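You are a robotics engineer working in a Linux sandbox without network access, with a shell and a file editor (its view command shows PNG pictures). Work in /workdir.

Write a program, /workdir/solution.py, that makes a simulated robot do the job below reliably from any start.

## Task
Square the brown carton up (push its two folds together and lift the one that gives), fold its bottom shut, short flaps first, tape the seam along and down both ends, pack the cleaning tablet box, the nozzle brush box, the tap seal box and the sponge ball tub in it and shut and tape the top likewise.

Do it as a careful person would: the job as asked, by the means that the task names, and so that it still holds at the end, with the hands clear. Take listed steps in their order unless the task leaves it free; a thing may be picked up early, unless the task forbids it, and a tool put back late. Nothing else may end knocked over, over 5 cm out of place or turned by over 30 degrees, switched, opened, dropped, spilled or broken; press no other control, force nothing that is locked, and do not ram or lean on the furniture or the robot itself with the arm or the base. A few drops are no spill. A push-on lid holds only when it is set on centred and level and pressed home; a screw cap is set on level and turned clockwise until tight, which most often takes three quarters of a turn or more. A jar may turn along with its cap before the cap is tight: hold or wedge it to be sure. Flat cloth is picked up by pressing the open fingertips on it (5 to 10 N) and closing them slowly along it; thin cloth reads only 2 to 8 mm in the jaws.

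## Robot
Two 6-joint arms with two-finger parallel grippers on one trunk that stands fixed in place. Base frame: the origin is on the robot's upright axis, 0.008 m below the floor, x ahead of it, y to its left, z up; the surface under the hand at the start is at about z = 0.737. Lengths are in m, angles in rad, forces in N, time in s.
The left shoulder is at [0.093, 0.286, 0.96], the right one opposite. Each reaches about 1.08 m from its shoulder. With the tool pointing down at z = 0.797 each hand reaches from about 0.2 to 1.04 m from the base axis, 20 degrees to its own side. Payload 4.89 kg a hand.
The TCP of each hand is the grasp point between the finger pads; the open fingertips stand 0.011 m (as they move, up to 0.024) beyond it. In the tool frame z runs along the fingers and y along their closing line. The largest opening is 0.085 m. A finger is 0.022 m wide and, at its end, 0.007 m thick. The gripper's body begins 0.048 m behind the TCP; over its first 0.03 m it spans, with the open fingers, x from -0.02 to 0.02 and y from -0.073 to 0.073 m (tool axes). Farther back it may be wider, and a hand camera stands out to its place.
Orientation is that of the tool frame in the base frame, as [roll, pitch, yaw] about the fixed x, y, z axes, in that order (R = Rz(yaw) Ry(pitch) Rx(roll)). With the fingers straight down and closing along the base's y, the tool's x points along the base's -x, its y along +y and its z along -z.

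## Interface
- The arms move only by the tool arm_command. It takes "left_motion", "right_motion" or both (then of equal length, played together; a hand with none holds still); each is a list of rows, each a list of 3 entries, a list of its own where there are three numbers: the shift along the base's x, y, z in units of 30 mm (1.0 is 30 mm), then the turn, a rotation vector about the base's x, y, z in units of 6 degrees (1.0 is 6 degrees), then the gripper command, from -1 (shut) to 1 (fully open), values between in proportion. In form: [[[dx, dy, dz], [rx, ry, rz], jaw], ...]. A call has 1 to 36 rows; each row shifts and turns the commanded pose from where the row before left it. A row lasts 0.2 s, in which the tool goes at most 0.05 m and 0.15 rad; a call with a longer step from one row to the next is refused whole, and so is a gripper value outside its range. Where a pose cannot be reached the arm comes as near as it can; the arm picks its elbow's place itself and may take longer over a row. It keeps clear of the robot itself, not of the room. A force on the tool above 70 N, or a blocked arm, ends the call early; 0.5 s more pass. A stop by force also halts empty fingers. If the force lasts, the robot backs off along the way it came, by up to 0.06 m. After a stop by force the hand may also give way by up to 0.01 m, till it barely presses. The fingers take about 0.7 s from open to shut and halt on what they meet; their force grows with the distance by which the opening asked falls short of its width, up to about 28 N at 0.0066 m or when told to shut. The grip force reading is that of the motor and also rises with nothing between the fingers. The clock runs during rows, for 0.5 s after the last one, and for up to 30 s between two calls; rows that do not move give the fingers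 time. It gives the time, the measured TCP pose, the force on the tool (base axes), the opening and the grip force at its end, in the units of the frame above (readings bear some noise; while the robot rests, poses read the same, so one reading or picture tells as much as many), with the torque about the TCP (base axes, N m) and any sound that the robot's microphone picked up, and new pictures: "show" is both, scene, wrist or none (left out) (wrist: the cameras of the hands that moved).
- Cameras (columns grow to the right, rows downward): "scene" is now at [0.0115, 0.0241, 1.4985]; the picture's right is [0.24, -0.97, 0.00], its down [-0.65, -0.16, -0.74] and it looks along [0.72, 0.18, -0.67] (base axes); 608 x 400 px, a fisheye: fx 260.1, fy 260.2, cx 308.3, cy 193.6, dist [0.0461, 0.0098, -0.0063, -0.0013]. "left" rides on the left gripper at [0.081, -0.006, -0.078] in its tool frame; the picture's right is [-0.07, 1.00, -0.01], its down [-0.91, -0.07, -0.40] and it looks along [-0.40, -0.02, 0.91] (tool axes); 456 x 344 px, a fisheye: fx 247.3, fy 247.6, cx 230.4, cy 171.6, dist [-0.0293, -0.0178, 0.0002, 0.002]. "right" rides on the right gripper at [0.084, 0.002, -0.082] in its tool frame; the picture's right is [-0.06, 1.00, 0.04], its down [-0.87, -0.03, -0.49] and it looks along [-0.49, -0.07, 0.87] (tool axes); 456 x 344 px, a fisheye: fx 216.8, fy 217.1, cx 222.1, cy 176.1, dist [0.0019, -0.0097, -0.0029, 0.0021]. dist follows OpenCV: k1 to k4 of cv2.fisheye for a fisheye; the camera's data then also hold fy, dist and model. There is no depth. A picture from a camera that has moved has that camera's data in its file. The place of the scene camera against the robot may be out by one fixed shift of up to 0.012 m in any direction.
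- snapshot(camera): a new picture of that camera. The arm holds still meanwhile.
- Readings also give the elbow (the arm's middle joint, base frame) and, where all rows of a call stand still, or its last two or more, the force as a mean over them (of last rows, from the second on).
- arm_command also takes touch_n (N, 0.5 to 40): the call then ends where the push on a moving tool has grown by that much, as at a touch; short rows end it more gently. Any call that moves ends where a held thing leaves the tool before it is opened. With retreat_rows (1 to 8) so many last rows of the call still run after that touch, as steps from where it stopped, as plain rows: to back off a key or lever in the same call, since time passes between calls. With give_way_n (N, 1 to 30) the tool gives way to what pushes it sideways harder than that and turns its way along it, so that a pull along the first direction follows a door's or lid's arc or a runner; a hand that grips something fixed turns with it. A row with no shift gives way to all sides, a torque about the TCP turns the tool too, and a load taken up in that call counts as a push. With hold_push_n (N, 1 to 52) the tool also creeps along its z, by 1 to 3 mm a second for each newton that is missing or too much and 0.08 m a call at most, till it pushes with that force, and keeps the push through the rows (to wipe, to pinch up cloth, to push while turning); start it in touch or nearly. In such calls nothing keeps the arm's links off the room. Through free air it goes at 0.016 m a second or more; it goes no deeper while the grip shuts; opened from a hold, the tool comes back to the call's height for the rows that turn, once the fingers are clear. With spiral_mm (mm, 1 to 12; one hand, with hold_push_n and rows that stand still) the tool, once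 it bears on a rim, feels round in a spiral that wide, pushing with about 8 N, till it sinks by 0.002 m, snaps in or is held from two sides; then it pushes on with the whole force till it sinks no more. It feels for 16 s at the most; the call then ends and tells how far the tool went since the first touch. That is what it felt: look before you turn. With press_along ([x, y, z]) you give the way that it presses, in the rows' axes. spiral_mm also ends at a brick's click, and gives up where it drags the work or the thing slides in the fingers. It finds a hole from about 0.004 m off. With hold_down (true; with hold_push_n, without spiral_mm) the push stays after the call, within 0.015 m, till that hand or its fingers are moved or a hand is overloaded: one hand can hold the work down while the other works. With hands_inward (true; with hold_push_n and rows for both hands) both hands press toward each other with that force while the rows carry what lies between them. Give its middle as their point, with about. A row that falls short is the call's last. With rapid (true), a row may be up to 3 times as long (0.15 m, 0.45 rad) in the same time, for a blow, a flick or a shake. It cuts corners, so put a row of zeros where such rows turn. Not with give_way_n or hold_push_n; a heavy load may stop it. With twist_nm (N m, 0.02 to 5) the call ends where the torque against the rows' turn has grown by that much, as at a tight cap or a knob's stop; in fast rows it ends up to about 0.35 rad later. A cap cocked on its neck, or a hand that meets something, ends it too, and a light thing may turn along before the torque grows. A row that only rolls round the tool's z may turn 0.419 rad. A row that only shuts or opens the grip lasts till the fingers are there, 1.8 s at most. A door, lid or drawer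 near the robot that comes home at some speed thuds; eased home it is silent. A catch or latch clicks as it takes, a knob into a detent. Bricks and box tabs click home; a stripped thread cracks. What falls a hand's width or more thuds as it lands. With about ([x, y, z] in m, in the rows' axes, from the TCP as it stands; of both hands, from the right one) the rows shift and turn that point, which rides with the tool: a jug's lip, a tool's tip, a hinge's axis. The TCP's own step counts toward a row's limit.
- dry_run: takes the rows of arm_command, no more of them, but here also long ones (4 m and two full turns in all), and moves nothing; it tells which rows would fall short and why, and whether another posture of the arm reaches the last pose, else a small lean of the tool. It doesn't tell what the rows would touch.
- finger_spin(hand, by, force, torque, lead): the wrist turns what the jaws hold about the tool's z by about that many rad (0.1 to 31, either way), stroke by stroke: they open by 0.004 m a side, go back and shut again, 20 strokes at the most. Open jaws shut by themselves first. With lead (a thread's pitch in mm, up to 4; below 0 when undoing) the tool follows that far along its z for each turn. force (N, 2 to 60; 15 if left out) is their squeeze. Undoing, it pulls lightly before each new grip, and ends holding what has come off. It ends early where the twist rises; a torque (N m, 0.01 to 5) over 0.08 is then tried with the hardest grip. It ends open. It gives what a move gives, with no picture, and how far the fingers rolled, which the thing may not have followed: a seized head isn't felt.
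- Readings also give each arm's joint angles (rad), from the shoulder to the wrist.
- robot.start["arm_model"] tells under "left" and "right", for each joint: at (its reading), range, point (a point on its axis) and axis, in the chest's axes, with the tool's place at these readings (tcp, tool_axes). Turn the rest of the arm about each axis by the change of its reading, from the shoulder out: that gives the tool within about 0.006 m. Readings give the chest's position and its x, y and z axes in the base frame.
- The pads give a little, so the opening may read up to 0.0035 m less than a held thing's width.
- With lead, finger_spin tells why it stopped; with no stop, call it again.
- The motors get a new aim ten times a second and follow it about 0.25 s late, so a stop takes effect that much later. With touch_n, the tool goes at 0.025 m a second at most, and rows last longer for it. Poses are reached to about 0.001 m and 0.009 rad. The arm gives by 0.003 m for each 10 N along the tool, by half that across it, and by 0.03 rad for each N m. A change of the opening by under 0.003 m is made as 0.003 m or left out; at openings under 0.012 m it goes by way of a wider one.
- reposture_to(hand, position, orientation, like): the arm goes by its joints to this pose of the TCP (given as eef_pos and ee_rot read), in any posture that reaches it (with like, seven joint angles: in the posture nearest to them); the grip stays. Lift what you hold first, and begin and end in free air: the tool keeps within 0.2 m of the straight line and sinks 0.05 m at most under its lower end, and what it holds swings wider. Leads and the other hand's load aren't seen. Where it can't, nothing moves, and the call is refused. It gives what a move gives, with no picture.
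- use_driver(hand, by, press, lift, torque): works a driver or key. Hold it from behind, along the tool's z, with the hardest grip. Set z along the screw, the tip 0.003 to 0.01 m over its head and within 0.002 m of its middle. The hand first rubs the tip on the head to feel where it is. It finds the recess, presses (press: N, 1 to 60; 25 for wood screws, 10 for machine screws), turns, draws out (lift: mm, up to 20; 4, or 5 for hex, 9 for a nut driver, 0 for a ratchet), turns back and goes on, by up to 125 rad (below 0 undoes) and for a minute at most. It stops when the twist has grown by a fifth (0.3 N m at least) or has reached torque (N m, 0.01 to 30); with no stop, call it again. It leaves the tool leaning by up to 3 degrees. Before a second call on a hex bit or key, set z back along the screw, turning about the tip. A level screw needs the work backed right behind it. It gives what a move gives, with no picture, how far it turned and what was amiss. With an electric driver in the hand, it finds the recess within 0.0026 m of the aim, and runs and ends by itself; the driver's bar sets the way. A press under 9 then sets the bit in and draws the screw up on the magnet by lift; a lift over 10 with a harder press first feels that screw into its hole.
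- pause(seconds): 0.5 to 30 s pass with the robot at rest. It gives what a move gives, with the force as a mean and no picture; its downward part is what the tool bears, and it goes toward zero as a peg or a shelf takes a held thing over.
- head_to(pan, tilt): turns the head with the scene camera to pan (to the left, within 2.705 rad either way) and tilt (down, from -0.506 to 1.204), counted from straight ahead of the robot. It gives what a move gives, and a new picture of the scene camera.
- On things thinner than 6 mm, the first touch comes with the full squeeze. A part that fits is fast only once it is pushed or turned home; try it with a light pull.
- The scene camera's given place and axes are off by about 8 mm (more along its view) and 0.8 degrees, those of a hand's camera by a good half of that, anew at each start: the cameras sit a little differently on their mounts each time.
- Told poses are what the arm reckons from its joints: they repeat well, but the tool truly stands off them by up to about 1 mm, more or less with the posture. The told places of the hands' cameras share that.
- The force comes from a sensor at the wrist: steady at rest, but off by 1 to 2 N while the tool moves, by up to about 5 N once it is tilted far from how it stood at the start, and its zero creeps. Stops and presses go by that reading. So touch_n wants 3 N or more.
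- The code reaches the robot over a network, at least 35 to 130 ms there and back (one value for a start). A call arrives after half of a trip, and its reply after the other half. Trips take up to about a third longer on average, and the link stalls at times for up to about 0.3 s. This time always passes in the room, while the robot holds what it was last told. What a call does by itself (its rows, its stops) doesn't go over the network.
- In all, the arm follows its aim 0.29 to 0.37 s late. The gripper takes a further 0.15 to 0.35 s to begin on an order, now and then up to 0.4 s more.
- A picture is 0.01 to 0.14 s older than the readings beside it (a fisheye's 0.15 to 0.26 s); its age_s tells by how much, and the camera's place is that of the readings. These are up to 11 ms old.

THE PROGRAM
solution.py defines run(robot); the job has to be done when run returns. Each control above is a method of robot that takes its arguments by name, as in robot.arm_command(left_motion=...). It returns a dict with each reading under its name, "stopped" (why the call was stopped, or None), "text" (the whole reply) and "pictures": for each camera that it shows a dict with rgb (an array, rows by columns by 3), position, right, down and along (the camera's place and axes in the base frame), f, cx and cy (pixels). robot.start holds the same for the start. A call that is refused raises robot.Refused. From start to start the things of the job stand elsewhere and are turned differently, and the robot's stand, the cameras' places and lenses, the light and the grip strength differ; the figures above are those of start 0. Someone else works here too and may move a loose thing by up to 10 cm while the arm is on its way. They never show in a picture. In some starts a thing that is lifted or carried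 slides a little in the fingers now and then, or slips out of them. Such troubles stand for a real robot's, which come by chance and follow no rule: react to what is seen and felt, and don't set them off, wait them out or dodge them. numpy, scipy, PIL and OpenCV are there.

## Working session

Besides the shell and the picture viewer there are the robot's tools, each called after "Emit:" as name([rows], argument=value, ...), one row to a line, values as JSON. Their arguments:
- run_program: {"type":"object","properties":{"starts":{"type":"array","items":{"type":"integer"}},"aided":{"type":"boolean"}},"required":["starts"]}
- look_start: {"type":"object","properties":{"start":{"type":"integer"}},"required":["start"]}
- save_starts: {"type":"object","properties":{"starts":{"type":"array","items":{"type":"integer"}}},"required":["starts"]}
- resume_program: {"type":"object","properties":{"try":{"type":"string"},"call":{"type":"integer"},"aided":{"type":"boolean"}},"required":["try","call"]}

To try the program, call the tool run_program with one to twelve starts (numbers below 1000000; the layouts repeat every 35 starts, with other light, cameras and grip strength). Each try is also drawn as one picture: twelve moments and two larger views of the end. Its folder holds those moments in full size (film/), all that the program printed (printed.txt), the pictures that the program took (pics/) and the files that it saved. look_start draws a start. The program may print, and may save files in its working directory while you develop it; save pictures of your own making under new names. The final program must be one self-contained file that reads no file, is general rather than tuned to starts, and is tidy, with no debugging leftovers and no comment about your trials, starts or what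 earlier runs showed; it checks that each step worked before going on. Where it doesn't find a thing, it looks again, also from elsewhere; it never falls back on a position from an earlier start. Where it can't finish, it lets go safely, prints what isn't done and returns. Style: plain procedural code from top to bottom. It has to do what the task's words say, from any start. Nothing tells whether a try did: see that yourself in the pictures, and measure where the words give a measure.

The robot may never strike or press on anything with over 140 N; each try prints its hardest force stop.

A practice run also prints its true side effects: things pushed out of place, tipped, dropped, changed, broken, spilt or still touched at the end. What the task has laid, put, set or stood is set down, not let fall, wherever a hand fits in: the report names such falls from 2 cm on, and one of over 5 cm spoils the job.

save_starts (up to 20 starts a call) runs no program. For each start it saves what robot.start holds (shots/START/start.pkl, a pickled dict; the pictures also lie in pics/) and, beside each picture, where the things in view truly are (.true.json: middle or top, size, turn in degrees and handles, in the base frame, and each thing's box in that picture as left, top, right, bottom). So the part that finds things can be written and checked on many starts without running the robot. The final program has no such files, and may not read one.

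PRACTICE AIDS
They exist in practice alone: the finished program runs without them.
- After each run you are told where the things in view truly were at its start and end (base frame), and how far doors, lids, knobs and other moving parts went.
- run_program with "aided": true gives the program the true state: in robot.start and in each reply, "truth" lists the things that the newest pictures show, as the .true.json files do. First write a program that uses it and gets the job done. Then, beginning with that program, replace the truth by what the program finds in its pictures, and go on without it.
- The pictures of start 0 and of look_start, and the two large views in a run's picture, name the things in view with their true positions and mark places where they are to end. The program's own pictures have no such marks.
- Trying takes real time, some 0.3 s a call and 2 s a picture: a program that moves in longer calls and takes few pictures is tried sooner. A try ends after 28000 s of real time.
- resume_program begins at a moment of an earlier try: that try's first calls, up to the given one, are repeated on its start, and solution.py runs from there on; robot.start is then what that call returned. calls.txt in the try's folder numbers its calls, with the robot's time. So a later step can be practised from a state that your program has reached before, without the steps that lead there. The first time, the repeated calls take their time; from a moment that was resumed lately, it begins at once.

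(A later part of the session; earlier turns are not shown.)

```bash
cd /workdir && cat src/b_vision.py src/d_carry.py src/e_turn.py src/f_fold.py src/g_tape.py
```

```text
# ---------------------------------------------------------------- cameras

def lens_gain(picture, angle):
    k, square = picture["dist"], angle * angle
    return 1 + square * (k[0] + square * (k[1] + square * (k[2] + square * k[3])))


def project(picture, points):
    """Pixel positions of points given in the base frame."""
    offset = np.asarray(points, float) - picture["position"]
    x, y = offset @ picture["right"], offset @ picture["down"]
    radius = np.hypot(x, y) + 1e-12
    angle = np.arctan2(radius, offset @ picture["along"])
    scale = np.where(angle < 1.3, angle * lens_gain(picture, angle), 9) / radius
    return np.stack([picture["cx"] + picture["f"] * scale * x, picture["cy"] + picture["fy"] * scale * y], -1)


def rays(picture, pixels):
    pixels = np.asarray(pixels, float)
    x = (pixels[..., :1] - picture["cx"]) / picture["f"]
    y = (pixels[..., 1:] - picture["cy"]) / picture["fy"]
    angle = radius = np.hypot(x, y) + 1e-12
    for _ in range(8):
        angle = radius / lens_gain(picture, np.minimum(angle, 1.4))
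    return np.sin(angle) / radius * (x * picture["right"] + y * picture["down"]) + np.cos(angle) * picture["along"]


def on_level(picture, pixels, height):
    """Where the rays through these pixels meet a level plane."""
    directions = rays(picture, pixels)
    return picture["position"] + directions * (height - picture["position"][2]) / directions[..., 2:]


def sample(image, pixels):
    pixels = pixels.astype(np.float32)
    return cv2.remap(image, pixels[..., 0], pixels[..., 1], cv2.INTER_LINEAR)


def colour_slopes(picture, blur):
    lab = cv2.cvtColor(picture["rgb"], cv2.COLOR_RGB2LAB) * np.float32([1, 2, 2])
    lab = cv2.GaussianBlur(lab, (0, 0), blur) * (blur / 8)
    return cv2.Sobel(lab, -1, 1, 0), cv2.Sobel(lab, -1, 0, 1)


def edge_points(edges, spacing):
    """Points along straight edges, and the direction of the edge at each."""
    points, directions = [], []
    for a, b in np.asarray(edges, float):
        count = max(2, round(np.linalg.norm(b - a) / spacing))
        points += [a + (b - a) * (k + 0.5) / count for k in range(count)]
        directions += [unit(b - a)] * count
    return np.array(points), np.array(directions)


def edge_strength(picture, slopes, points, directions):
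    """How clearly (0 to 1) the picture shows an edge of that direction at each point of a 2D array of points."""
    pixels = project(picture, points)
    tangent = project(picture, points + 0.003 * directions) - pixels
    tangent /= np.linalg.norm(tangent, axis=-1, keepdims=True) + 1e-9
    gx, gy = (sample(slope, pixels) for slope in slopes)
    across = np.linalg.norm(gx * tangent[..., 1:] - gy * tangent[..., :1], axis=-1)
    along = np.linalg.norm(gx * tangent[..., :1] + gy * tangent[..., 1:], axis=-1)
    return np.maximum(across - 2 * along, 0) / (across + 5)


# ---------------------------------------------------------------- the room
# Table frame: the origin is the near right corner of its top, x runs to the back and y to the left.

TABLE_DEPTH, TABLE_WIDTH, TABLE_HEIGHT = 0.80, 0.84, 0.731
PARTITION_LOW, PARTITION_HIGH = vec(0.28, -0.14, -0.7), vec(1.2, -0.025, 0.64)


def room_edges():
    (x0, y0, _), (x1, y1, top) = PARTITION_LOW, PARTITION_HIGH
    return [((0, 0, 0), (0, TABLE_WIDTH, 0)), ((0, 0, 0), (0.45, 0, 0)),
            ((0, TABLE_WIDTH, 0), (TABLE_DEPTH, TABLE_WIDTH, 0)), ((TABLE_DEPTH, 0, 0), (TABLE_DEPTH, TABLE_WIDTH, 0)),
            ((x0, y0, 0), (x0, y0, top)), ((x0, y1, 0), (x0, y1, top)), ((x0, y0, top), (x0, y1, top)),
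            ((x0, y0, top), (0.6, y0, top)), ((x0, y1, top), (0.6, y1, top))]


def find_table(picture, height):
    """Fits the edges of the table and of the partition beside it. Returns the table frame and how well it fits."""
    points, directions = edge_points(room_edges(), 0.02)
    corners = np.array([(x, y, height) for x in np.arange(0.05, 0.65, 0.025) for y in np.arange(-0.6, 0.25, 0.025)])
    slopes, guesses = colour_slopes(picture, 3.0), []
    for yaw in np.arange(-80, 30, 2.5):
        spun = turn(Z, yaw)
        scores = edge_strength(picture, slopes, apply(spun, points[::2]) + corners[:, None],
                               apply(spun, directions[::2])).mean(1)
        guesses.append((scores.max(), vec(*corners[scores.argmax(), :2], yaw / 60)))
    slopes = colour_slopes(picture, 1.2)

    def pose_of(v):
        return shift(v[0], v[1], height) @ turn(Z, 60 * v[2])

    def misfit(v):
        pose = pose_of(v)
        return -edge_strength(picture, slopes, apply(pose, points)[None], directions @ pose[:3, :3].T).mean()

    fits = [minimize(misfit, v, method="Nelder-Mead", options={"initial_simplex": np.vstack([v, v + 0.012 * np.eye(3)]), "xatol": 3e-4})
            for _, v in sorted(guesses, key=lambda guess: -guess[0])[:6]]
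    best = min(fits, key=lambda fit: fit.fun)
    return pose_of(best.x), -best.fun


# ---------------------------------------------------------------- carrying

STAND_OFF = shift(0, 0, -0.06)


def balls_for(low, high, radius):
    """A grid of balls that fills a box."""
    steps = [np.linspace(a + radius * 0.7, b - radius * 0.7, math.ceil((b - a) / radius / 2.6) + (b - a < 2.6 * radius))
             for a, b in zip(low, high)]
    middles = np.stack(np.meshgrid(*steps), -1).reshape(-1, 3)
    return np.column_stack([middles, np.full(len(middles), radius)])


def plan_move(name, grip_and_goal, gap, **ranges):
    """The hand, the grip, the goal and the two wrist postures that leave most room for moving a thing."""
    start = now["things"][name][0]

    def rating(side, first, last, **settings):
        grip, goal = grip_and_goal(**settings)
        left, right = (np.hstack([rate({hand: place @ grip @ np.array([STAND_OFF, np.eye(4)])}, {hand: gap}, wrists={hand: wrist})
                                  for place, wrist in ((start, first), (goal, last))]) for hand in HANDS)
        return np.minimum(np.where(side < 0, left, right), np.where(first == last, 1, 0.034))

    with leaving_out(name):
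        chosen = choose(f"move the {name}", rating, side=EITHER, first=EITHER, last=EITHER, **ranges)
    hand, wrists = HANDS[int(chosen.pop("side") > 0)], (chosen.pop("first"), chosen.pop("last"))
    grip, goal = grip_and_goal(**chosen)
    make_way(other(hand), [start @ grip @ STAND_OFF, goal @ grip @ STAND_OFF], wrists)
    return hand, grip, goal, wrists


def take(name, hand, grip, wrist, gap, balls):
    pose, boxes = now["things"][name]
    now["gap"][hand] = gap
    travel(hand, pose @ grip @ STAND_OFF, wrist)
    play({hand: [pose @ grip]}, speed=0.08)
    set_gaps(**{hand: 0})
    del now["things"][name]
    now["load"][hand] = inverse(grip), balls
    play({hand: [shift(0, 0, 0.05) @ pose @ grip]}, speed=0.1)


def put(name, hand, goal, wrist, gap, boxes):
    grip = inverse(now["load"][hand][0])
    travel(hand, shift(0, 0, 0.05) @ goal @ grip, wrist, speed=0.2, spin=0.6)
    play({hand: [goal @ grip]}, speed=0.05)
    now["load"][hand] = None
    set_gaps(**{hand: gap})
    play({hand: [goal @ grip @ STAND_OFF]}, speed=0.08)
    now["things"][name] = goal, boxes


# ---------------------------------------------------------------- turning the carton
# Carton frame: the origin is its middle, x runs along its length, y to the top flaps and z to the back wall.
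# Stand frame: the origin is on the table under the standing carton, x runs along its length to the right and z up.

LENGTH, WIDTH, HEIGHT, FLAP, BOARD = 0.22, 0.15, 0.101, 0.075, 0.0035
HALF = vec(LENGTH / 2 + BOARD, HEIGHT / 2 + FLAP, WIDTH / 2 + BOARD)
SHUT = HEIGHT / 2 + BOARD


def stand_bottom_up(stand):
    """Takes the lying carton by the upper one of its long bottom flaps and stands it on its top flaps."""
    def grip_and_goal(along, slant, camera, about):
        grip = (shift(along, 0.006 - HALF[1], WIDTH / 2 + BOARD / 2) @ turn(Z, slant) @ frame((0, 0, 0), Y, X)
                @ turn(Z, 90 - 90 * camera))
        return grip, stand @ turn(Z, 90 - 90 * about) @ shift(0, 0, HALF[1]) @ turn(X, -90)

    hand, grip, goal, wrists = plan_move("carton", grip_and_goal, 0.04, camera=EITHER, about=EITHER,
                                         along=(-0.05, 0, 0.05), slant=(-50, 0, 50))
    take("carton", hand, grip, wrists[0], 0.04, balls_for(-HALF, HALF, 0.025))
    put("carton", hand, goal, wrists[1], 0.03, [(-HALF, HALF)])


# ---------------------------------------------------------------- folding
# Lid frame: the stand frame raised to the outer face of the shut flaps.

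def fingertips_at(point, lean_x, lean_y, spin, gap=0.0):
    """The hand with its fingertips at a point (a shift), its wrist leaning along x and y and its camera at spin from x."""
    return point @ turn(X, -lean_y) @ turn(Y, lean_x) @ turn(Z, spin) @ frame((0, 0, 0), -Z, X) @ shift(0, 0, -fingertip(gap))


def walls(lid, long_top, short_top):
    """The carton's four sides as boxes, up to these heights."""
    half = [vec(HALF[0], BOARD / 2, 0), vec(BOARD / 2, HALF[2], 0)]
    return [(lid @ shift(sign * middle), -size - HEIGHT * Z, size + top * Z) for sign in (1, -1)
            for middle, size, top in zip((Y * (WIDTH + BOARD) / 2, X * (LENGTH + BOARD) / 2), half, (long_top, short_top))]


def fold_pair(lid, long, angle, seconds):
    """Folds two opposite flaps at once, so that their pushes cancel, and holds them until the creases have set."""
    hinge, depth = (WIDTH / 2, BOARD) if long else (LENGTH / 2, 2 * BOARD)
    angles = np.r_[0, 0, np.linspace(0, angle, 7), angle - 30, angle - 60, angle - 60]
    off = BOARD + np.r_[0.022, 0.022, np.zeros(8), 0.005, 0.005]
    rise = np.r_[0.045, np.zeros(10), 0.085 - 0.058 * cos(angle - 60)]
    folded = np.minimum(angles / 90, 1)

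    def routes(swap, **leans):
        poses = {}
        for hand, side in SIDE.items():
            out = side * np.asarray(swap)[..., None] * (Y if long else X)
            first_x, last_x, first_y, last_y, spin = (leans[hand + part] for part in ("_x0", "_x1", "_y0", "_y1", "_spin"))
            pose = fingertips_at(np.eye(4), side * (first_x + (last_x - first_x) * folded),
                                 first_y + (last_y - first_y) * folded, spin + 90 - 90 * side)
            normal = cos(angles)[:, None] * out + np.outer(sin(angles), Z)
            corner = np.abs((normal[..., None, :] @ pose[..., :3, :2])[..., 0, :]) @ vec(0.011, 0.007)
            point = (hinge - 0.058 * sin(angles))[:, None] * out + np.outer(0.058 * cos(angles) - depth + rise, Z)
            poses[hand] = lid @ shift(point + (off + corner)[..., None] * normal) @ pose
        return poses

    standing = walls(lid, 0 if long else FLAP - BOARD, 0)
    spans = {"_x0": (-15, 15, 35), "_x1": (-15, 15, 35), "_y0": (-20, 0, 20), "_y1": (-25, 0, 25), "_spin": (-100, 0, 100)}
    carton = now["things"].pop("carton")
    now["gap"].update(left=0, right=0)
    poses = routes(**choose("fold the flaps", lambda **settings: rate(routes(**settings), now["gap"], work=standing), swap=EITHER,
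                            **{hand + part: span for hand in HANDS for part, span in spans.items()}))
    now["things"]["carton"] = carton
    travel_both({hand: route[0] for hand, route in poses.items()})
    if play({hand: route[1:9] for hand, route in poses.items()}, speed=0.07, touch_n=22):
        play({hand: route[1::-1] for hand, route in poses.items()}, speed=0.07)
        return False
    now["robot"].pause(seconds=seconds)
    play({hand: route[9:] for hand, route in poses.items()}, speed=0.07)
    return True


# ---------------------------------------------------------------- taping
# Gun frame: the origin is its middle, x runs to the nose and z along the roll's axle.

ROLLER, ROLLER_RADIUS = vec(0.1415, -0.0505, 0), 0.012
GUN_BALLS = np.array([(0.036 + 0.028 * cos(a), 0.009 + 0.028 * sin(a), 0, 0.033) for a in range(0, 360, 60)]
                     + [(x, -0.017, 0, 0.018) for x in (-0.14, -0.11, -0.08)] + [(0.135, -0.045, 0, 0.028), (0.1, -0.03, 0, 0.028)])
GUN_BOXES = [(vec(-0.018, -0.045, -0.029), vec(0.09, 0.063, 0.029)), (vec(0.05, -0.063, -0.029), vec(0.154, -0.01, 0.029)),
             (vec(-0.153, -0.029, -0.029), vec(0, -0.005, 0.018))]
TAIL = 0.05
TILTS = (0, 35, 48)
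HOLDING = dict(ahead_x=(-0.09, -0.05, -0.02), ahead_lean=(-40, -15, 0),
               aside_x=(-0.08, 0, 0.08), aside_lean_x=(-45, 0, 45), aside_lean_y=(0, 30, 55), aside_spin=(-60, 80, 220))


def gun_grip(tilt, camera=1):
    return (shift(-0.042 - 0.02 * sin(tilt), -0.017, 0.002) @ turn(Y, -tilt) @ frame((0, 0, 0), -Z, X)
            @ turn(Z, 90 - 90 * camera))


def roller_at(lid, x, z, pitch):
    """The gun upright over the seam, its roller's axle at x and z, its handle raised by pitch from the drawing direction."""
    return lid @ shift(x, 0, z) @ turn(Y, pitch) @ turn(X, 90) @ shift(-ROLLER)


def strip(lid):
    """The gun's way up the first end and onto the lid, and from there along the seam and down the far end."""
    corner = HALF[0] - 0.002
    onto = [(0.15, -TAIL, 90), (corner + 0.007, -TAIL, 90), (corner + 0.007, -0.01, 90),
            *[(corner + 0.01 * cos(a), 0.01 * sin(a) - 0.002, 90) for a in (0, 45, 90)], (0.065, 0.008, 92)]
    along = [*[(x, 0.008, pitch) for x, pitch in ((0.02, 88), (-0.02, 80), (-0.06, 68), (-0.09, 58))],
             *[(-corner - 0.01 * sin(a), 0.01 * cos(a) - 0.002, 48) for a in (0, 45, 90)], (-corner - 0.01, -TAIL, 48)]
    cut = [(-corner - 0.01, -TAIL, 66), (-0.15, -TAIL + 0.01, 66)]
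    return [roller_at(lid, *np.transpose(part)) for part in (onto, along, cut)]


def holding_poses(lid, ahead_x, ahead_lean, aside_x, aside_lean_x, aside_lean_y, aside_spin, **_):
    """The free hand astride the seam ahead of the gun, and then beside the seam."""
    return (fingertips_at(lid @ shift(ahead_x, 0, -0.011 * sin(ahead_lean)), ahead_lean, 0, 0, 0.07),
            fingertips_at(lid @ shift(aside_x, 0.056, 0.005), aside_lean_x, aside_lean_y, aside_spin))


def shut_box(lid, top=0.0):
    return lid, vec(-HALF[0], -HALF[2], -0.2), vec(HALF[0], HALF[2], top)


def rate_taping(lid, tilt, **holding):
    grip = gun_grip(tilt)
    onto, along, cut = strip(lid)
    routes = onto[..., [0, 5, 6], :, :], np.concatenate([onto[..., 6:, :, :], along, cut], -3)
    return np.hstack([rate({"left": route @ grip, "right": pose}, {"left": 0.022, "right": gap},
                           {"left": (inverse(grip), GUN_BALLS[:-2])}, [shut_box(lid)])
                      for route, pose, gap in zip(routes, holding_poses(lid, **holding), (0.07, 0))])


def rate_fetching(lid, gun, tilt, wrist):
    return rate({"left": gun @ gun_grip(tilt) @ np.array([STAND_OFF, np.eye(4)])}, {"left": 0.05}, work=[shut_box(lid, 0.065)],
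                wrists={"left": wrist})


def lay_out_work():
    """Where the carton has to stand for both seams to be taped, and where the gun is to lie meanwhile."""
    rim = balls_for(-vec(HALF[0], HALF[2], 0), vec(HALF[0], HALF[2], 0.03), 0.012)[:, :3]

    def place(x, y, yaw, height):
        return now["table"] @ shift(x, y, height) @ turn(Z, yaw)

    def rate_stand(x, y, yaw, **settings):
        room = np.min([box_distance(apply(place(x, y, yaw, 0), rim), *box).min(-1) for box in loose_things()], 0)
        return np.hstack([room] + [rate_taping(place(x, y, yaw, height + SHUT), **settings) for height in (SHUT, HALF[1])])

    def rate_rest(x, y, yaw, wrist):
        gun = place(x, y, yaw, 0.029)
        middles = apply(gun, GUN_BALLS[:, :3])
        bench = now["table"], vec(0.03, 0.15, 0), vec(0.4, 0.6, 0.1)
        room = [(box_distance(middles, *box) - GUN_BALLS[:, 3]).min(-1) + slack for box, slack in ((bench, 0.025), (furniture()[1], 0))]
        return np.hstack(room + [rate_fetching(stand @ shift(0, 0, HALF[1] + SHUT), gun, chosen["tilt"], wrist)])

    with leaving_out("carton", "gun"):
        chosen = choose("work on the carton", rate_stand, x=(0.11, 0.115, 0.2), y=(0.3, 0.38, 0.47), tilt=TILTS,
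                        yaw=(-160, -155 - heading(now["table"][:3, 0]), -80), **HOLDING)
        stand = place(chosen["x"], chosen["y"], chosen["yaw"], 0)
        rest = choose("lay the gun ready", rate_rest, x=(0.04, 0.07, 0.25), y=(0.05, 0.065, 0.1), yaw=(-35, 0, 35), wrist=EITHER)
    return stand, place(rest["x"], rest["y"], rest["yaw"], 0.029)


def move_gun(goal):
    hand, grip, goal, wrists = plan_move("gun", lambda **settings: (gun_grip(**settings), goal), 0.05, tilt=TILTS, camera=EITHER)
    take("gun", hand, grip, wrists[0], 0.05, GUN_BALLS)
    put("gun", hand, goal, wrists[1], 0.05, GUN_BOXES)


def fetch_gun(lid):
    """Takes the gun in the left hand in a grip that suits this seam. Returns the right hand's poses for holding the carton."""
    def rating(tilt, wrist, **holding):
        return np.hstack([rate_fetching(lid, gun, tilt, wrist), rate_taping(lid, tilt, **holding)])

    gun = now["things"]["gun"][0]
    with leaving_out("carton", "gun"):
        chosen = choose("tape the seam", rating, tilt=TILTS, wrist=EITHER, **HOLDING)
    grip = gun_grip(chosen["tilt"])
    make_way("right", [gun @ grip @ STAND_OFF, strip(lid)[0][0] @ grip], [chosen["wrist"], 1])
    take("gun", "left", grip, chosen["wrist"], 0.05, GUN_BALLS)
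    return chosen
```

```bash
cd /workdir && cat dev/dbg.py dev/x.py dev/t5.py dev/e4.py dev/fake.py dev/mk.sh dev/last.sh dev/lay.py dev/off.py
```

```text
# ---------------------------------------------------------------- development helpers
import pickle, time
np.set_printoptions(precision=4, suppress=True, linewidth=200)
TRUTH = {}
LOG = []
class Spy:
    def __init__(s, r):
        s.r = r; s.start = r.start; s.Refused = r.Refused; s.n = 0; s.note(r.start)
    def note(s, o):
        for t in o.get('truth') or []:
            TRUTH[t['name'].replace('brown carton ', '')] = dict(t, n=s.n)
    def __getattr__(s, k):
        f = getattr(s.r, k)
        def g(**kw):
            o = f(**kw); s.n += 1; s.note(o)
            if o.get('stopped') and 'touch_n' not in kw: print('  [%d] STOP' % s.n, o['stopped'])
            ex = [l for l in o['text'].split('\n') if l and not l.startswith(('clock', 'left_', 'right_', 'chest', 'head', 'left joints', 'right joints', 'taken', 'stops so far', 'stopped', 'hardest'))]
            if ex and VERBOSE: print('  [%d]' % s.n, ex)
            if k == 'pause' and 'K' in now and 'pictures' in o: st('paused'); snap('scene'); angles()
            return o
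        return g
VERBOSE = True
def st(tag='', *hands):
    K = now.get('K', np.eye(4)); R = K[:3, :3]
    f = lambda v, n: ' '.join('%.*f' % (n, x) for x in v)
    print('[%d]' % now['robot'].n, tag, *['%s p(%s) e(%s) F(%s) w%.1f' % (h[0].upper(), f((inverse(K) @ measured(h))[:3, 3] * 1000, 0), f((measured(h)[:3, 3] - aim(h)[:3, 3]) @ R * 1000, 0), f(force(h) @ R, 1), opening(h) * 1000) for h in hands or HANDS])
def snap(*cams):
    for c in cams: o = now['robot'].snapshot(camera=c)
    return o['pictures'][c]
def angles():
    n = now['robot'].n
    print('     ', *['%s%s=%.0f' % (k[0], k.split()[1][0].upper(), t['now']) for k, t in sorted(TRUTH.items(), key=lambda kv: kv[0].split()[::-1]) if 'now' in t and t['n'] == n])
def go(h, *poses, **kw):
    return play({h: list(poses)}, **kw)
_play = play
def play(routes, *a, **kw):
    if 'table' in now:
        steps = fill_in(now['aim'], {h: routes.get(h, [aim(h)]) for h in HANDS}, 0.03, 0.1); B = {}; msg = []
        for h in HANDS:
            P = np.array(steps[h]); q, left = solve_joints(h, P, 1 if joints_of(h)[4] > 0 else -1)
            m, r = B[h] = body_balls(h, P, q, now['gap'][h], now['load'][h])
            if h not in routes: continue
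            v = dict(part=(box_distance(m, now['table'], PARTITION_LOW, PARTITION_HIGH) - r).min(), wall=(box_distance(m, *furniture()[2]) - r).min(), body=min((box_distance(m, *b) - r).min() for b in furniture()[3:]), reach=left.min(), lim=np.minimum(q - JOINT_LOW, JOINT_HIGH - q).min() / 10, sing=np.abs(q[:, 4]).min() / 10,
                     tab=(box_distance(m, now['table'], vec(0, 0, -.04), vec(.8, .84, 0)) - r)[:, r > 0.012].min() + 0.01)
            msg += ['%s %s %.3f' % (h, k, x) for k, x in v.items() if x < dict(tab=0, lim=.004).get(k, .012)]
        d = (np.linalg.norm(B['left'][0][:, :, None] - B['right'][0][:, None], axis=-1) - B['left'][1][:, None] - B['right'][1]).min()
        if d < 0.012: msg.append('arms %.3f' % d)
        if msg: print('  [%d] model:' % (now['robot'].n + 1), msg)
        if any(('part -' in m or 'wall -' in m or 'arms -' in m) for m in msg): raise RuntimeError('model')
    why = _play(routes, *a, **kw)
    if (why and 'touch_n' not in kw and 'held thing' not in why or 'leant' in now['reading']['text']) and STRICT: snap('scene'); raise RuntimeError('stop')
    return why
STRICT = True
def setup(robot, s=None):
    robot = Spy(robot); begin(robot)
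    if s is not None:
        t = TABLES[str(s % 35)]; now['table'] = shift(t[:3]) @ turn(Z, math.degrees(t[3]))
    return robot
def flat_frame(s):
    top, yaw = INSIDE[str(s % 35)]
    K = shift(top) @ turn(Z, yaw) @ shift(0, 0.0445, 0); K[2, 3] = now['table'][2, 3]
    return K
def tipped(point, z, xh, gap):
    return frame(vec(*point), z, xh) @ shift(0, 0, -fingertip(gap))
def lean(d, deg):
    return -Z * math.cos(math.radians(deg)) - unit(d) * math.sin(math.radians(deg))
TABLES = {'0': [0.3971, -0.1174, 0.737, -0.574], '1': [0.1795, -0.1913, 0.732, -0.7181], '2': [0.2553, -0.1841, 0.723, -0.5247], '3': [0.3803, -0.1112, 0.723, -0.5769], '4': [0.2602, -0.2275, 0.723, -0.7255], '5': [0.2716, -0.1065, 0.737, -0.1473], '6': [0.2298, -0.1985, 0.725, -0.9491], '7': [0.2277, -0.2143, 0.724, -0.8893], '8': [0.2347, -0.1251, 0.734, -0.753], '9': [0.1938, -0.213, 0.737, -0.763], '10': [0.286, -0.0743, 0.739, -0.0461], '11': [0.2152, -0.1882, 0.723, -0.9996], '12': [0.3216, -0.1723, 0.734, -0.6546], '13': [0.2105, -0.2098, 0.727, -1.0269], '14': [0.2708, -0.2571, 0.74, -0.7073], '15': [0.2171, -0.1781, 0.724, -0.8871], '16': [0.2946, -0.2062, 0.731, -0.8476], '17': [0.1966, -0.2346, 0.728, -0.9862], '18': [0.1642, -0.2398, 0.74, -0.9989], '19': [0.1874, -0.1153, 0.731, -0.728], '20': [0.2144, -0.2405, 0.725, -0.9378], '21': [0.2177, -0.1769, 0.724, -0.8218], '22': [0.2377, -0.3778, 0.728, -0.5292], '23': [0.2472, -0.2716, 0.723, -0.7588], '24': [0.2862, -0.1772, 0.732, -0.6731], '25': [0.2233, -0.2108, 0.728, -0.9422], '26': [0.3267, -0.1929, 0.736, -0.7019], '27': [0.2134, -0.2583, 0.724, -0.6861], '28': [0.2189, -0.1739, 0.732, -0.8191], '29': [0.2813, -0.0659, 0.726, -0.5448], '30': [0.2963, -0.2706, 0.733, -0.6729], '31': [0.2404, -0.2447, 0.731, -0.73], '32': [0.2506,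 -0.1781, 0.735, -0.8418], '33': [0.167, -0.163, 0.723, -0.6902], '34': [0.2711, -0.2069, 0.734, -0.5443]}
INSIDE = {'0': ([0.724, 0.173, 0.816], -110.0), '1': ([0.545, 0.128, 0.81], -125.0), '2': ([0.699, 0.149, 0.802], -122.0), '3': ([0.704, 0.207, 0.801], -124.0), '4': ([0.669, 0.006, 0.801], -151.0), '5': ([0.588, 0.356, 0.816], -111.0), '6': ([0.709, -0.024, 0.803], -164.0), '7': ([0.745, -0.065, 0.802], -144.0), '8': ([0.646, 0.09, 0.813], -108.0), '9': ([0.604, 0.047, 0.816], -134.0), '10': ([0.436, 0.393, 0.817], -93.0), '11': ([0.736, -0.106, 0.801], -163.0), '12': ([0.686, 0.042, 0.812], -76.0), '13': ([0.664, -0.068, 0.806], -159.0), '14': ([0.676, 0.048, 0.818], -142.0), '15': ([0.622, 0.045, 0.803], -123.0), '16': ([0.73, 0.002, 0.81], -166.0), '17': ([0.634, -0.158, 0.807], -64.0), '18': ([0.636, -0.143, 0.818], -130.0), '19': ([0.628, 0.194, 0.809], -108.0), '20': ([0.583, -0.052, 0.804], -131.0), '21': ([0.671, 0.03, 0.802], -133.0), '22': ([0.518, -0.078, 0.807], -117.0), '23': ([0.705, -0.044, 0.801], -126.0), '24': ([0.661, 0.12, 0.811], -133.0), '25': ([0.687, -0.034, 0.807], -143.0), '26': ([0.707, 0.083, 0.815], -132.0), '27': ([0.547, -0.086, 0.802], -44.0), '28': ([0.683, 0.03, 0.81], -132.0), '29': ([0.63, 0.285, 0.805], -134.0), '30': ([0.668, 0.016, 0.812], -129.0), '31': ([0.592, -0.001, 0.81], -113.0), '32': ([0.698, 0.077, 0.814], -143.0), '33': ([0.67, 0.084, 0.801], 180.0), '34': ([0.637, 0.14, 0.813], -115.0)}
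GUNS = {'0': ([0.659, -0.168, 0.766], -2.0), '1': ([0.412, -0.263, 0.761], 18.0), '2': ([0.504, -0.163, 0.752], -22.0), '3': ([0.583, -0.136, 0.752], 18.0), '4': ([0.57, -0.328, 0.752], -7.0), '5': ([0.501, 0.025, 0.766], -57.0), '6': ([0.408, -0.291, 0.754], -56.0), '7': ([0.464, -0.308, 0.753], -54.0), '8': ([0.522, -0.249, 0.763], -69.0), '9': ([0.4, -0.286, 0.766], 9.0), '10': ([0.469, 0.046, 0.768], -31.0), '11': ([0.455, -0.377, 0.752], -33.0), '12': ([0.6, -0.266, 0.763], -25.0), '13': ([0.462, -0.371, 0.756], -25.0), '14': ([0.501, -0.317, 0.769], -1.0), '15': ([0.486, -0.338, 0.753], 4.0), '16': ([0.544, -0.27, 0.76], -67.0), '17': ([0.456, -0.294, 0.757], -93.0), '18': ([0.434, -0.408, 0.769], -47.0), '19': ([0.463, -0.197, 0.76], 33.0), '20': ([0.477, -0.411, 0.754], -35.0), '21': ([0.439, -0.276, 0.753], -41.0), '22': ([0.48, -0.425, 0.757], -30.0), '23': ([0.537, -0.362, 0.752], -51.0), '24': ([0.477, -0.25, 0.761], 11.0), '25': ([0.408, -0.338, 0.757], -54.0), '26': ([0.532, -0.207, 0.765], -34.0), '27': ([0.472, -0.358, 0.753], -50.0), '28': ([0.483, -0.264, 0.761], -17.0), '29': ([0.546, -0.096, 0.755], -16.0), '30': ([0.488, -0.347, 0.762], 20.0), '31': ([0.497, -0.314, 0.76], -41.0), '32': ([0.475, -0.269, 0.764], -6.0), '33': ([0.378, -0.204, 0.752], -5.0), '34': ([0.546, -0.235, 0.763], 17.0)}
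def true_K():
    """Carton frame (origin on the outer face of the front wall) from the newest truth."""
    n = max(t['n'] for t in TRUTH.values()); T = {k: t for k, t in TRUTH.items() if t['n'] == n and 'pivot' in t}
    th = next((t['now'] if k != 'back wall' else 180 - t['now'] for k, t in T.items() if 'wall' in k), 90)
    c, s = math.cos(math.radians(th)), math.sin(math.radians(th)); d = vec(c, 0, s); o = vec(0, 0, .0035); nr = vec(s, 0, -c)
    M = {'left wall': o - .11 * X + .075 * d - .00175 * nr, 'right wall': o + .11 * X + .075 * d + .00175 * nr, 'back wall': o + .15 * d + .00175 * Z, 'front wall': o / 2}
    a, b = [], []
    for k, t in T.items():
        w = k.split()
        if w[1] == 'wall': a.append(M[k]); b.append(t['centre'])
        else:
            sg = 1 if w[1] == 'top' else -1
            p = M[w[0] + ' wall'] + sg * Y * (.047 if w[0] in ('left', 'right') else .0507)
            ax = np.cross(sg * Y, {'left': nr, 'right': -nr, 'front': Z, 'back': -Z}[w[0]])
            a += [p, p + .1 * ax, p - .1 * ax]; b += [t['pivot'], vec(*t['pivot']) + .1 * vec(*t['axis']), vec(*t['pivot']) - .1 * vec(*t['axis'])]
    a, b = np.array(a), np.array(b)
    K = np.eye(4); K[:3, :3] = Rotation.align_vectors(b - b.mean(0), a - a.mean(0))[0].as_matrix(); K[:3, 3] = b.mean(0) - K[:3, :3] @ a.mean(0)
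    e = np.abs(apply(K, a) - b).max()
    if e > .003: print('true_K resid', e)
    return K, th
def table_of(s):
    t = TABLES[str(s % 35)]; return shift(t[:3]) @ turn(Z, math.degrees(t[3]))
_choose = choose; NEED = ROOM_NEEDED; ROOM_NEEDED = -9; QUIET = .036
def choose(what, rating, **ranges):
    t = time.time(); p = _choose(what, rating, **ranges); now['spare'] = []
    m = rating(**{k: np.array([[v]]) for k, v in p.items()}).min(); LOG.append((what, m))
    if m < QUIET: print('  plan %s %.3f (%.0fs)' % (what, m, time.time() - t), fmt(p), '|', ' '.join('%d%s.%s=%.3f@%d' % (i, k[0][0], k[1], v.min(), v.argmin()) for i, sp in enumerate(now['spare']) for k, v in sp.items() if v.min() < min(.036, m + .008)))
    if m < NEED: raise RuntimeError('no room to ' + what)
    return p
def fmt(p): return ' '.join('%s=%.*f' % (k.replace('left_', 'l').replace('right_', 'r')[:5], 2 if abs(v) < 1 else 0, v) for k, v in p.items())
def true_things(T=None):
    out = {}
    for k, t in (T or TRUTH).items():
        if 'size' in t and 'centre' in t and k != 'brown carton':
            P = shift(t['centre']) @ turn(Z, t['yaw']); h = vec(*t['size']) / 2
            if 'gun' in k: out['gun'] = (P, GUN_BOXES)
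            else: out[k] = (P, [(-h, h)])
    out.setdefault('carton leaflet', (now['table'], [(vec(.44, .1, 0), vec(.7, .72, .27))]))
    return out

def x_square(robot):
    K, th = true_K(); now['K'] = K
    now['things']['c'] = (now['table'], vec(0, 0, 0), vec(.8, .84, .06))
    lam = 14; sl, cl = math.sin(math.radians(lam)), math.cos(math.radians(lam))
    KK = lambda th: K @ shift(np.interp(th, [20, 80], [0, .075]), 0, 0)
    def R(th, clear, push=0, side=1, cam=-1):
        s, c = math.sin(math.radians(th)), math.cos(math.radians(th))
        psi = np.interp(th, [14, 38], [90, 0]); sp, cp = math.sin(math.radians(psi)), math.cos(math.radians(psi))
        cx, cz = .11 + .15 * c + .0035 * s, .0035 + .15 * s - .0035 * c
        pz = .007 + .15 * s + clear - OPEN * sl
        px = cx - (cz - pz) * min(sl / cl * cp, c / s) - push + .011 * sp
        return KK(th) @ shift(px, -.015 * sp, pz) @ turn(Z, side * psi) @ tipped([-OPEN / 2 * cl, 0, OPEN / 2 * sl], lean(X, lam), cam * Y, OPEN)
    def L(th, push=0, up=0):
        s, c = math.sin(math.radians(th)), math.cos(math.radians(th))
        ln, h = np.interp(th, [55, 102], [3, 26]), np.interp(th, [65, 90], [0, .05])
        return KK(th) @ tipped([-.11 - .0035 * s + h * c + push, 0, .0005 + .022 * math.sin(math.radians(min(ln, 13))) + up + h * s], lean(-X, ln), -X, 0.05) @ shift(0.011, 0, 0)
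    now['gap']['left'] = .05
    travel('left', L(2, -.008, .09)); travel('right', R(2, .1, -.008))
    play(dict(left=[L(2, -.008)], right=[R(2, .0115, -.008)]), speed=.1); st('down'); print(TRUTH['red tape gun']['centre'])
    play(dict(left=[L(2, .004)], right=[R(2, .0115, .004)]), speed=.03); st('push'); angles()
    play(dict(left=[L(2, .004)], right=[R(4.3, .0115, .004)]), speed=.03); st('push'); angles()
    play(dict(left=[L(2, .014)], right=[R(4.3, .0115, .014)]), speed=.03); st('push'); angles()
    play(dict(left=[L(2, .013), L(2, .006)], right=[R(7, .0115, .013), R(14, .009, .006)]), speed=.015); st('lift'); angles()
    if true_K()[1] < 8: raise RuntimeError('shut')
    for T in (np.arange(18, 79, 5), np.arange(82, 103, 5)):
        play(dict(left=[L(t, np.interp(t, [14, 40], [.005, .001])) for t in T], right=[R(t, np.interp(t, [14, 45, 92, 102], [.009, .004, .002, -.003]), np.interp(t, [14, 40], [.005, .001])) for t in T]), speed=.06)
    go('left', L(102, -.02, .01), shift(K[:3, 1] * -.2) @ L(102, -.05, .14))
    go('right', *[R(t, -.001, -.002) for t in np.linspace(102, 135.5, 7)[1:]], speed=.06); st('135', 'right')
    robot.pause(seconds=12)
    go('right', *[R(t, c, -.002) for t, c in ((128, 0), (118, 0), (106, .001), (96, .004), (88, .01), (85, .06))], speed=.06); snap('scene'); angles()
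def true_B():
    K, th = true_K(); return K @ shift(.075 * math.cos(math.radians(th)), 0, .0785)
def true_S():
    K, th = true_K(); B = K @ shift(.075 * math.cos(math.radians(th)), 0, .0785)
    return frame([*B[:2, 3], now['table'][2, 3]], Z, B[:3, 0])
T22 = {'brown carton': {'centre': [0.558, -0.098, 0.73], 'size': [0.22, 0.101, 0.004], 'yaw': -117.0}, 'cleaning tablet box': {'centre': [0.842, 0.036, 0.745], 'size': [0.098, 0.053, 0.033], 'yaw': 64.0}, 'nozzle brush box': {'centre': [0.618, 0.096, 0.742], 'size': [0.127, 0.037, 0.027], 'yaw': 154.0}, 'tap seal box': {'centre': [0.765, 0.122, 0.742], 'size': [0.066, 0.049, 0.027], 'yaw': 70.0}, 'sponge ball tub': {'centre': [0.654, 0.258, 0.745], 'size': [0.051, 0.051, 0.034], 'yaw': -111.0}, 'carton leaflet': {'centre': [0.908, -0.309, 0.861], 'size': [0.42, 0.193, 0.265], 'yaw': -123.0}, 'red tape gun': {'centre': [0.48, -0.425, 0.757], 'size': [0.307, 0.125, 0.058], 'yaw': -30.0}}
def resume22(robot):
    robot = setup(robot, 22); snap('scene'); TRUTH.update({k: dict(v, n=-1) for k, v in T22.items() if k not in TRUTH})
    S = true_S(); now['things'] = true_things(); now['things']['carton'] = (true_B(), [(-HALF, HALF)]); now['K'] = S @ shift(0, 0, .1795)
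    return robot, now['K']

def gunstate():
    t = TRUTH['red tape gun']; return t['n'] == now['robot'].n and (np.round(apply(inverse(measured('left') @ inverse(now['g'])), t['centre']) * 1000), t['tilt'])

def like_S(S):
    S2 = true_S(); return S2 if S2[:3, 0] @ S[:3, 0] > 0 else S2 @ turn(Z, 180)
exec(open('/workdir/dev/fake.py').read())
QUIET=.024; STRICT=False
def job(robot,T,s):
    tb=now['table']; home=now['things']['gun'][0]; S,rest=lay_out_work(); move_gun(rest)
    now['things']['carton']=(tb@shift(.14,.38,.0785)@turn(Z,-90),[(-HALF,HALF)])
    stand_bottom_up(S); F=S@shift(0,0,.1795)
    fold_pair(F,False,153,8); fold_pair(F,True,95,8)
    p=fetch_gun(F); g=gun_grip(p['tilt']); H1,H2=holding_poses(F,**p); onto,along,cut=strip(F)
    travel('left',onto[0]@g); now['gap']['right']=.07; travel('right',shift(0,0,.09)@H1); go('right',H1); go('left',*onto@g)
    now['things']['carton']=(F,[shut_box(F)[1:]]); go('right',shift(0,0,.03)@H1); now['gap']['right']=0; travel('right',shift(0,0,.03)@H2); go('right',H2)
    now['load']['left']=inverse(g),GUN_BALLS[:-2]; go('left',*along@g,*cut@g); go('right',shift(0,0,.03)@H2)
    make_way('right',[rest@g@STAND_OFF,cut[-1]@g],[p['wrist'],1]); put('gun','left',rest,p['wrist'],.05,GUN_BOXES)
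    now['things']['carton']=(S@shift(0,0,.108),[shut_box(F)[1:]]); move_gun(home)
sweep(job)
PLAN = {'tilt': 47.95, 'H1': [[0.96254, -0.0, 0.27115, -0.05537], [-0.0, -1.0, -0.0, -0.0], [0.27115, 0.0, -0.96254, 0.01856], [0.0, 0.0, 0.0, 1.0]], 'H2': [[0.1532, 0.98749, 0.03738, -0.0909], [0.9617, -0.14028, -0.23547, 0.0617], [-0.22728, 0.07202, -0.97116, 0.0275], [0.0, 0.0, 0.0, 1.0]]}
def run(robot):
    robot, F = resume22(robot); grip = now['g'] = gun_grip(PLAN['tilt']); now['gap'].update(right=0, left=.07); now['things'].pop('gun'); now['things'].pop('handle')
    H1, H2 = F @ np.array(PLAN['H1']), F @ np.array(PLAN['H2'])
    go('left', shift(0, 0, -.008) @ H1, speed=.03); st('hold', 'left')
    def g(*P, speed=.05, **k):
        play(dict(right=[roller_at(F, *p) @ grip for p in P]), speed=speed, **k); snap('scene'); st(np.array(P[-1]))
        print('      gun', gunstate(), 'box', np.round((inverse(F) @ true_B())[:3, 3] * 1000), [TRUTH[k + ' bottom flap']['now'] for k in ('front', 'back')])
    arc = lambda x, A, r, al: [(x + rr * cos(a), -.002 + rr * sin(a), al) for a, rr in zip(A, np.linspace(*r, len(A)))]
    g((.118, -.05, 90)); g((.118, -.01, 90)); g(*arc(.1115, [0, 30, 60, 90], (.009, .011), 90)); g((.06, .008, 90)); snap('left')
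    now['gap']['left'] = .08; now['things']['carton'] = shut_box(F); now['load']['right'] = np.c_[apply(inverse(grip), GUN_BALLS[:, :3]), GUN_BALLS[:, 3]]; go('left', shift(0, 0, .03) @ H1); snap('left'); angles(); now['gap']['left'] = 0
    travel('left', shift(0, 0, .03) @ H2); go('left', shift(0, 0, -.008) @ H2, speed=.05); st('side')
    g((0, .008, 80)); snap('right'); g((-.105, .008, 48)); snap('right'); g(*arc(-.1115, [90, 120, 150, 180], (.011, .010), 48)); g((-.1215, -.05, 48)); snap('right')
    for al in (54, 60, 68): g((-.1215, -.05, al))
    g((-.15, -.05, 68)); g((-.17, -.03, 68)); snap('right')
exec(open('/workdir/dev/off.py').read())
import sys, io, contextlib, traceback; sys.path.insert(0,'/workdir/dev'); from lay import truth
from multiprocessing import Pool
class Fake:
    Refused = RuntimeError
    def __init__(s, n):
        s.start = pickle.load(open('/workdir/shots/%d/start.pkl' % n, 'rb')); s.o = {k: v for k, v in s.start.items() if k != 'pictures'}; s.o.update(text='', stopped=None); s.rows = 0
        s.P = {}
        for h in HANDS: s.P[h] = shift(s.o[h + '_eef_pos']); s.P[h][:3, :3] = Rotation.from_euler('xyz', s.o[h + '_ee_rot']).as_matrix()
    def put(s, h, like=None):
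        q0 = np.delete(like if like is not None else s.o[h + '_joint angles'], 2)
        q = min((solve_joints(h, s.P[h][None], w)[0][0] for w in (1, -1)), key=lambda q: np.abs(q - q0).max())
        if np.abs(q - q0).max() > .8: print('  JUMP', h, q - q0)
        s.o.update({h + '_eef_pos': s.P[h][:3, 3].tolist(), h + '_ee_rot': Rotation.from_matrix(s.P[h][:3, :3]).as_euler('xyz').tolist(), h + '_joint angles': np.insert(q, 2, 0).tolist()})
    def arm_command(s, **k):
        for h in HANDS:
            for d, r, j in k.get(h + '_motion', []):
                s.P[h] = stepped(s.P[h], vec(*d) * .03, np.radians(vec(*r) * 6)); s.put(h); s.o[h + '_gripper_width'] = (j + 1) / 2 * OPEN
        s.rows += len(k.get('left_motion') or k.get('right_motion'))
        return dict(s.o)
    def reposture_to(s, hand, position, orientation, like):
        s.P[hand] = shift(position); s.P[hand][:3, :3] = Rotation.from_euler('xyz', orientation).as_matrix(); s.put(hand, like); return dict(s.o)
    def pause(s, **k): return dict(s.o)
def fake(s):
    robot = setup(Fake(s), s); T = truth(s); now['things'] = true_things(T); LOG.clear(); return robot, T
def _job(s):
    buf = io.StringIO(); t = time.time()
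    with contextlib.redirect_stdout(buf):
        try: JOB(*fake(s), s)
        except RuntimeError as e: print('  FAIL', e, [f.name + ':%d' % f.lineno for f in traceback.extract_tb(e.__traceback__)][1:])
    return '%2d %s (%.0fs)\n' % (s, ' '.join('%d' % (1000 * min(m, .04)) for w, m in LOG), time.time() - t) + buf.getvalue()
def sweep(job):
    global JOB; JOB = job
    with Pool(2) as P:
        for r in P.imap(_job, [int(a) for a in sys.argv[1:]] or range(35)): print(r, end='', flush=True)
#!/bin/bash
# usage: mk.sh exp.py  -> solution.py from core + debug + experiment
cd /workdir; cat src/[a-y]_*.py dev/dbg.py "$@" > solution.py; python3 -m py_compile solution.py
#!/bin/bash
# usage: last.sh pattern cols scale  -> montage of the newest run's pictures
cd /workdir; d=$(ls -dt runs/* | head -1); python3 dev/pics.py dev/v.png ${2:-3} ${3:-1} $(ls $d/pics/*${1}*.png | grep -v /000_)
import json, glob, numpy as np, cv2, math
T = json.load(open('/workdir/dev/tables.json'))
def truth(s):
    out = {}
    for f in glob.glob('/workdir/shots/%d/pics/*.true.json' % s):
        d = json.load(open(f))
        for t in (d if isinstance(d, list) else d.get('things', d)): out[t['name'].replace('brown carton ', '')] = t
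    return out
if __name__ == '__main__':
    tiles = []
    for s in range(35):
        t = T[str(s)]; c, n = math.cos(t[3]), math.sin(t[3]); Rm = np.array([[c, -n], [n, c]])
        S = 170; im = np.full((235, 228, 3), 255, np.uint8)
        tp = lambda p: np.int32(np.round(np.stack([(0.87 - p[..., 1]) * S, (0.72 - p[..., 0]) * S], -1)))
        b2t = lambda p: (np.array(p)[..., :2] - t[:2]) @ Rm
        cv2.polylines(im, [tp(np.array([[0, 0], [.8, 0], [.8, .84], [0, .84]]))], True, (0, 0, 0))
        cv2.fillPoly(im, [tp(np.array([[.28, -.14], [1.2, -.14], [1.2, -.025], [.28, -.025]]))], (120, 120, 120))
        def rect(c0, yaw, x0, x1, y0, y1, col):
            a = math.radians(yaw); R = np.array([[math.cos(a), -math.sin(a)], [math.sin(a), math.cos(a)]])
            cv2.fillPoly(im, [tp(b2t(np.array([[x0, y0], [x1, y0], [x1, y1], [x0, y1]]) @ R.T + c0[:2]))], col)
        for k, v in truth(s).items():
            if k == 'inside':
                rect(v['top'], v['yaw'], -.11, .26, .0445 - .125, .0445 + .125, (90, 140, 190)); rect(v['top'], v['yaw'], .24, .26, .0445 - .125, .0445 - .1, (0, 0, 0))
            elif 'gun' in k:
                rect(v['centre'], v['yaw'], -.153, 0, -.028, -.006, (0, 0, 220)); rect(v['centre'], v['yaw'], -.018, .153, -.062, .062, (0, 130, 255))
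            elif 'size' in v:
                a, b = v['size'][0] / 2, v['size'][1] / 2
                rect(v['centre'], v['yaw'], -a, a, -b, b, {'c': (200, 80, 0), 'n': (0, 160, 0), 't': (0, 0, 200), 's': (0, 200, 200)}.get(k[0], (200, 200, 200)))
        for y in (.42, -.42): cv2.circle(im, tuple(tp(b2t([.06, y])).tolist()), 6, (200, 0, 200), -1)
        cv2.putText(im, str(s), (3, 228), 0, .6, (0, 0, 0)); im[0] = 0; im[:, 0] = 0
        tiles.append(im)
    cv2.imwrite('/workdir/dev/v.png', np.vstack([np.hstack(tiles[i:i + 7]) for i in range(0, 35, 7)]))
import glob
for f in sorted(glob.glob('/workdir/src/[a-y]_*.py')) + ['/workdir/dev/dbg.py']: exec(compile(open(f).read(), f, 'exec'))
```

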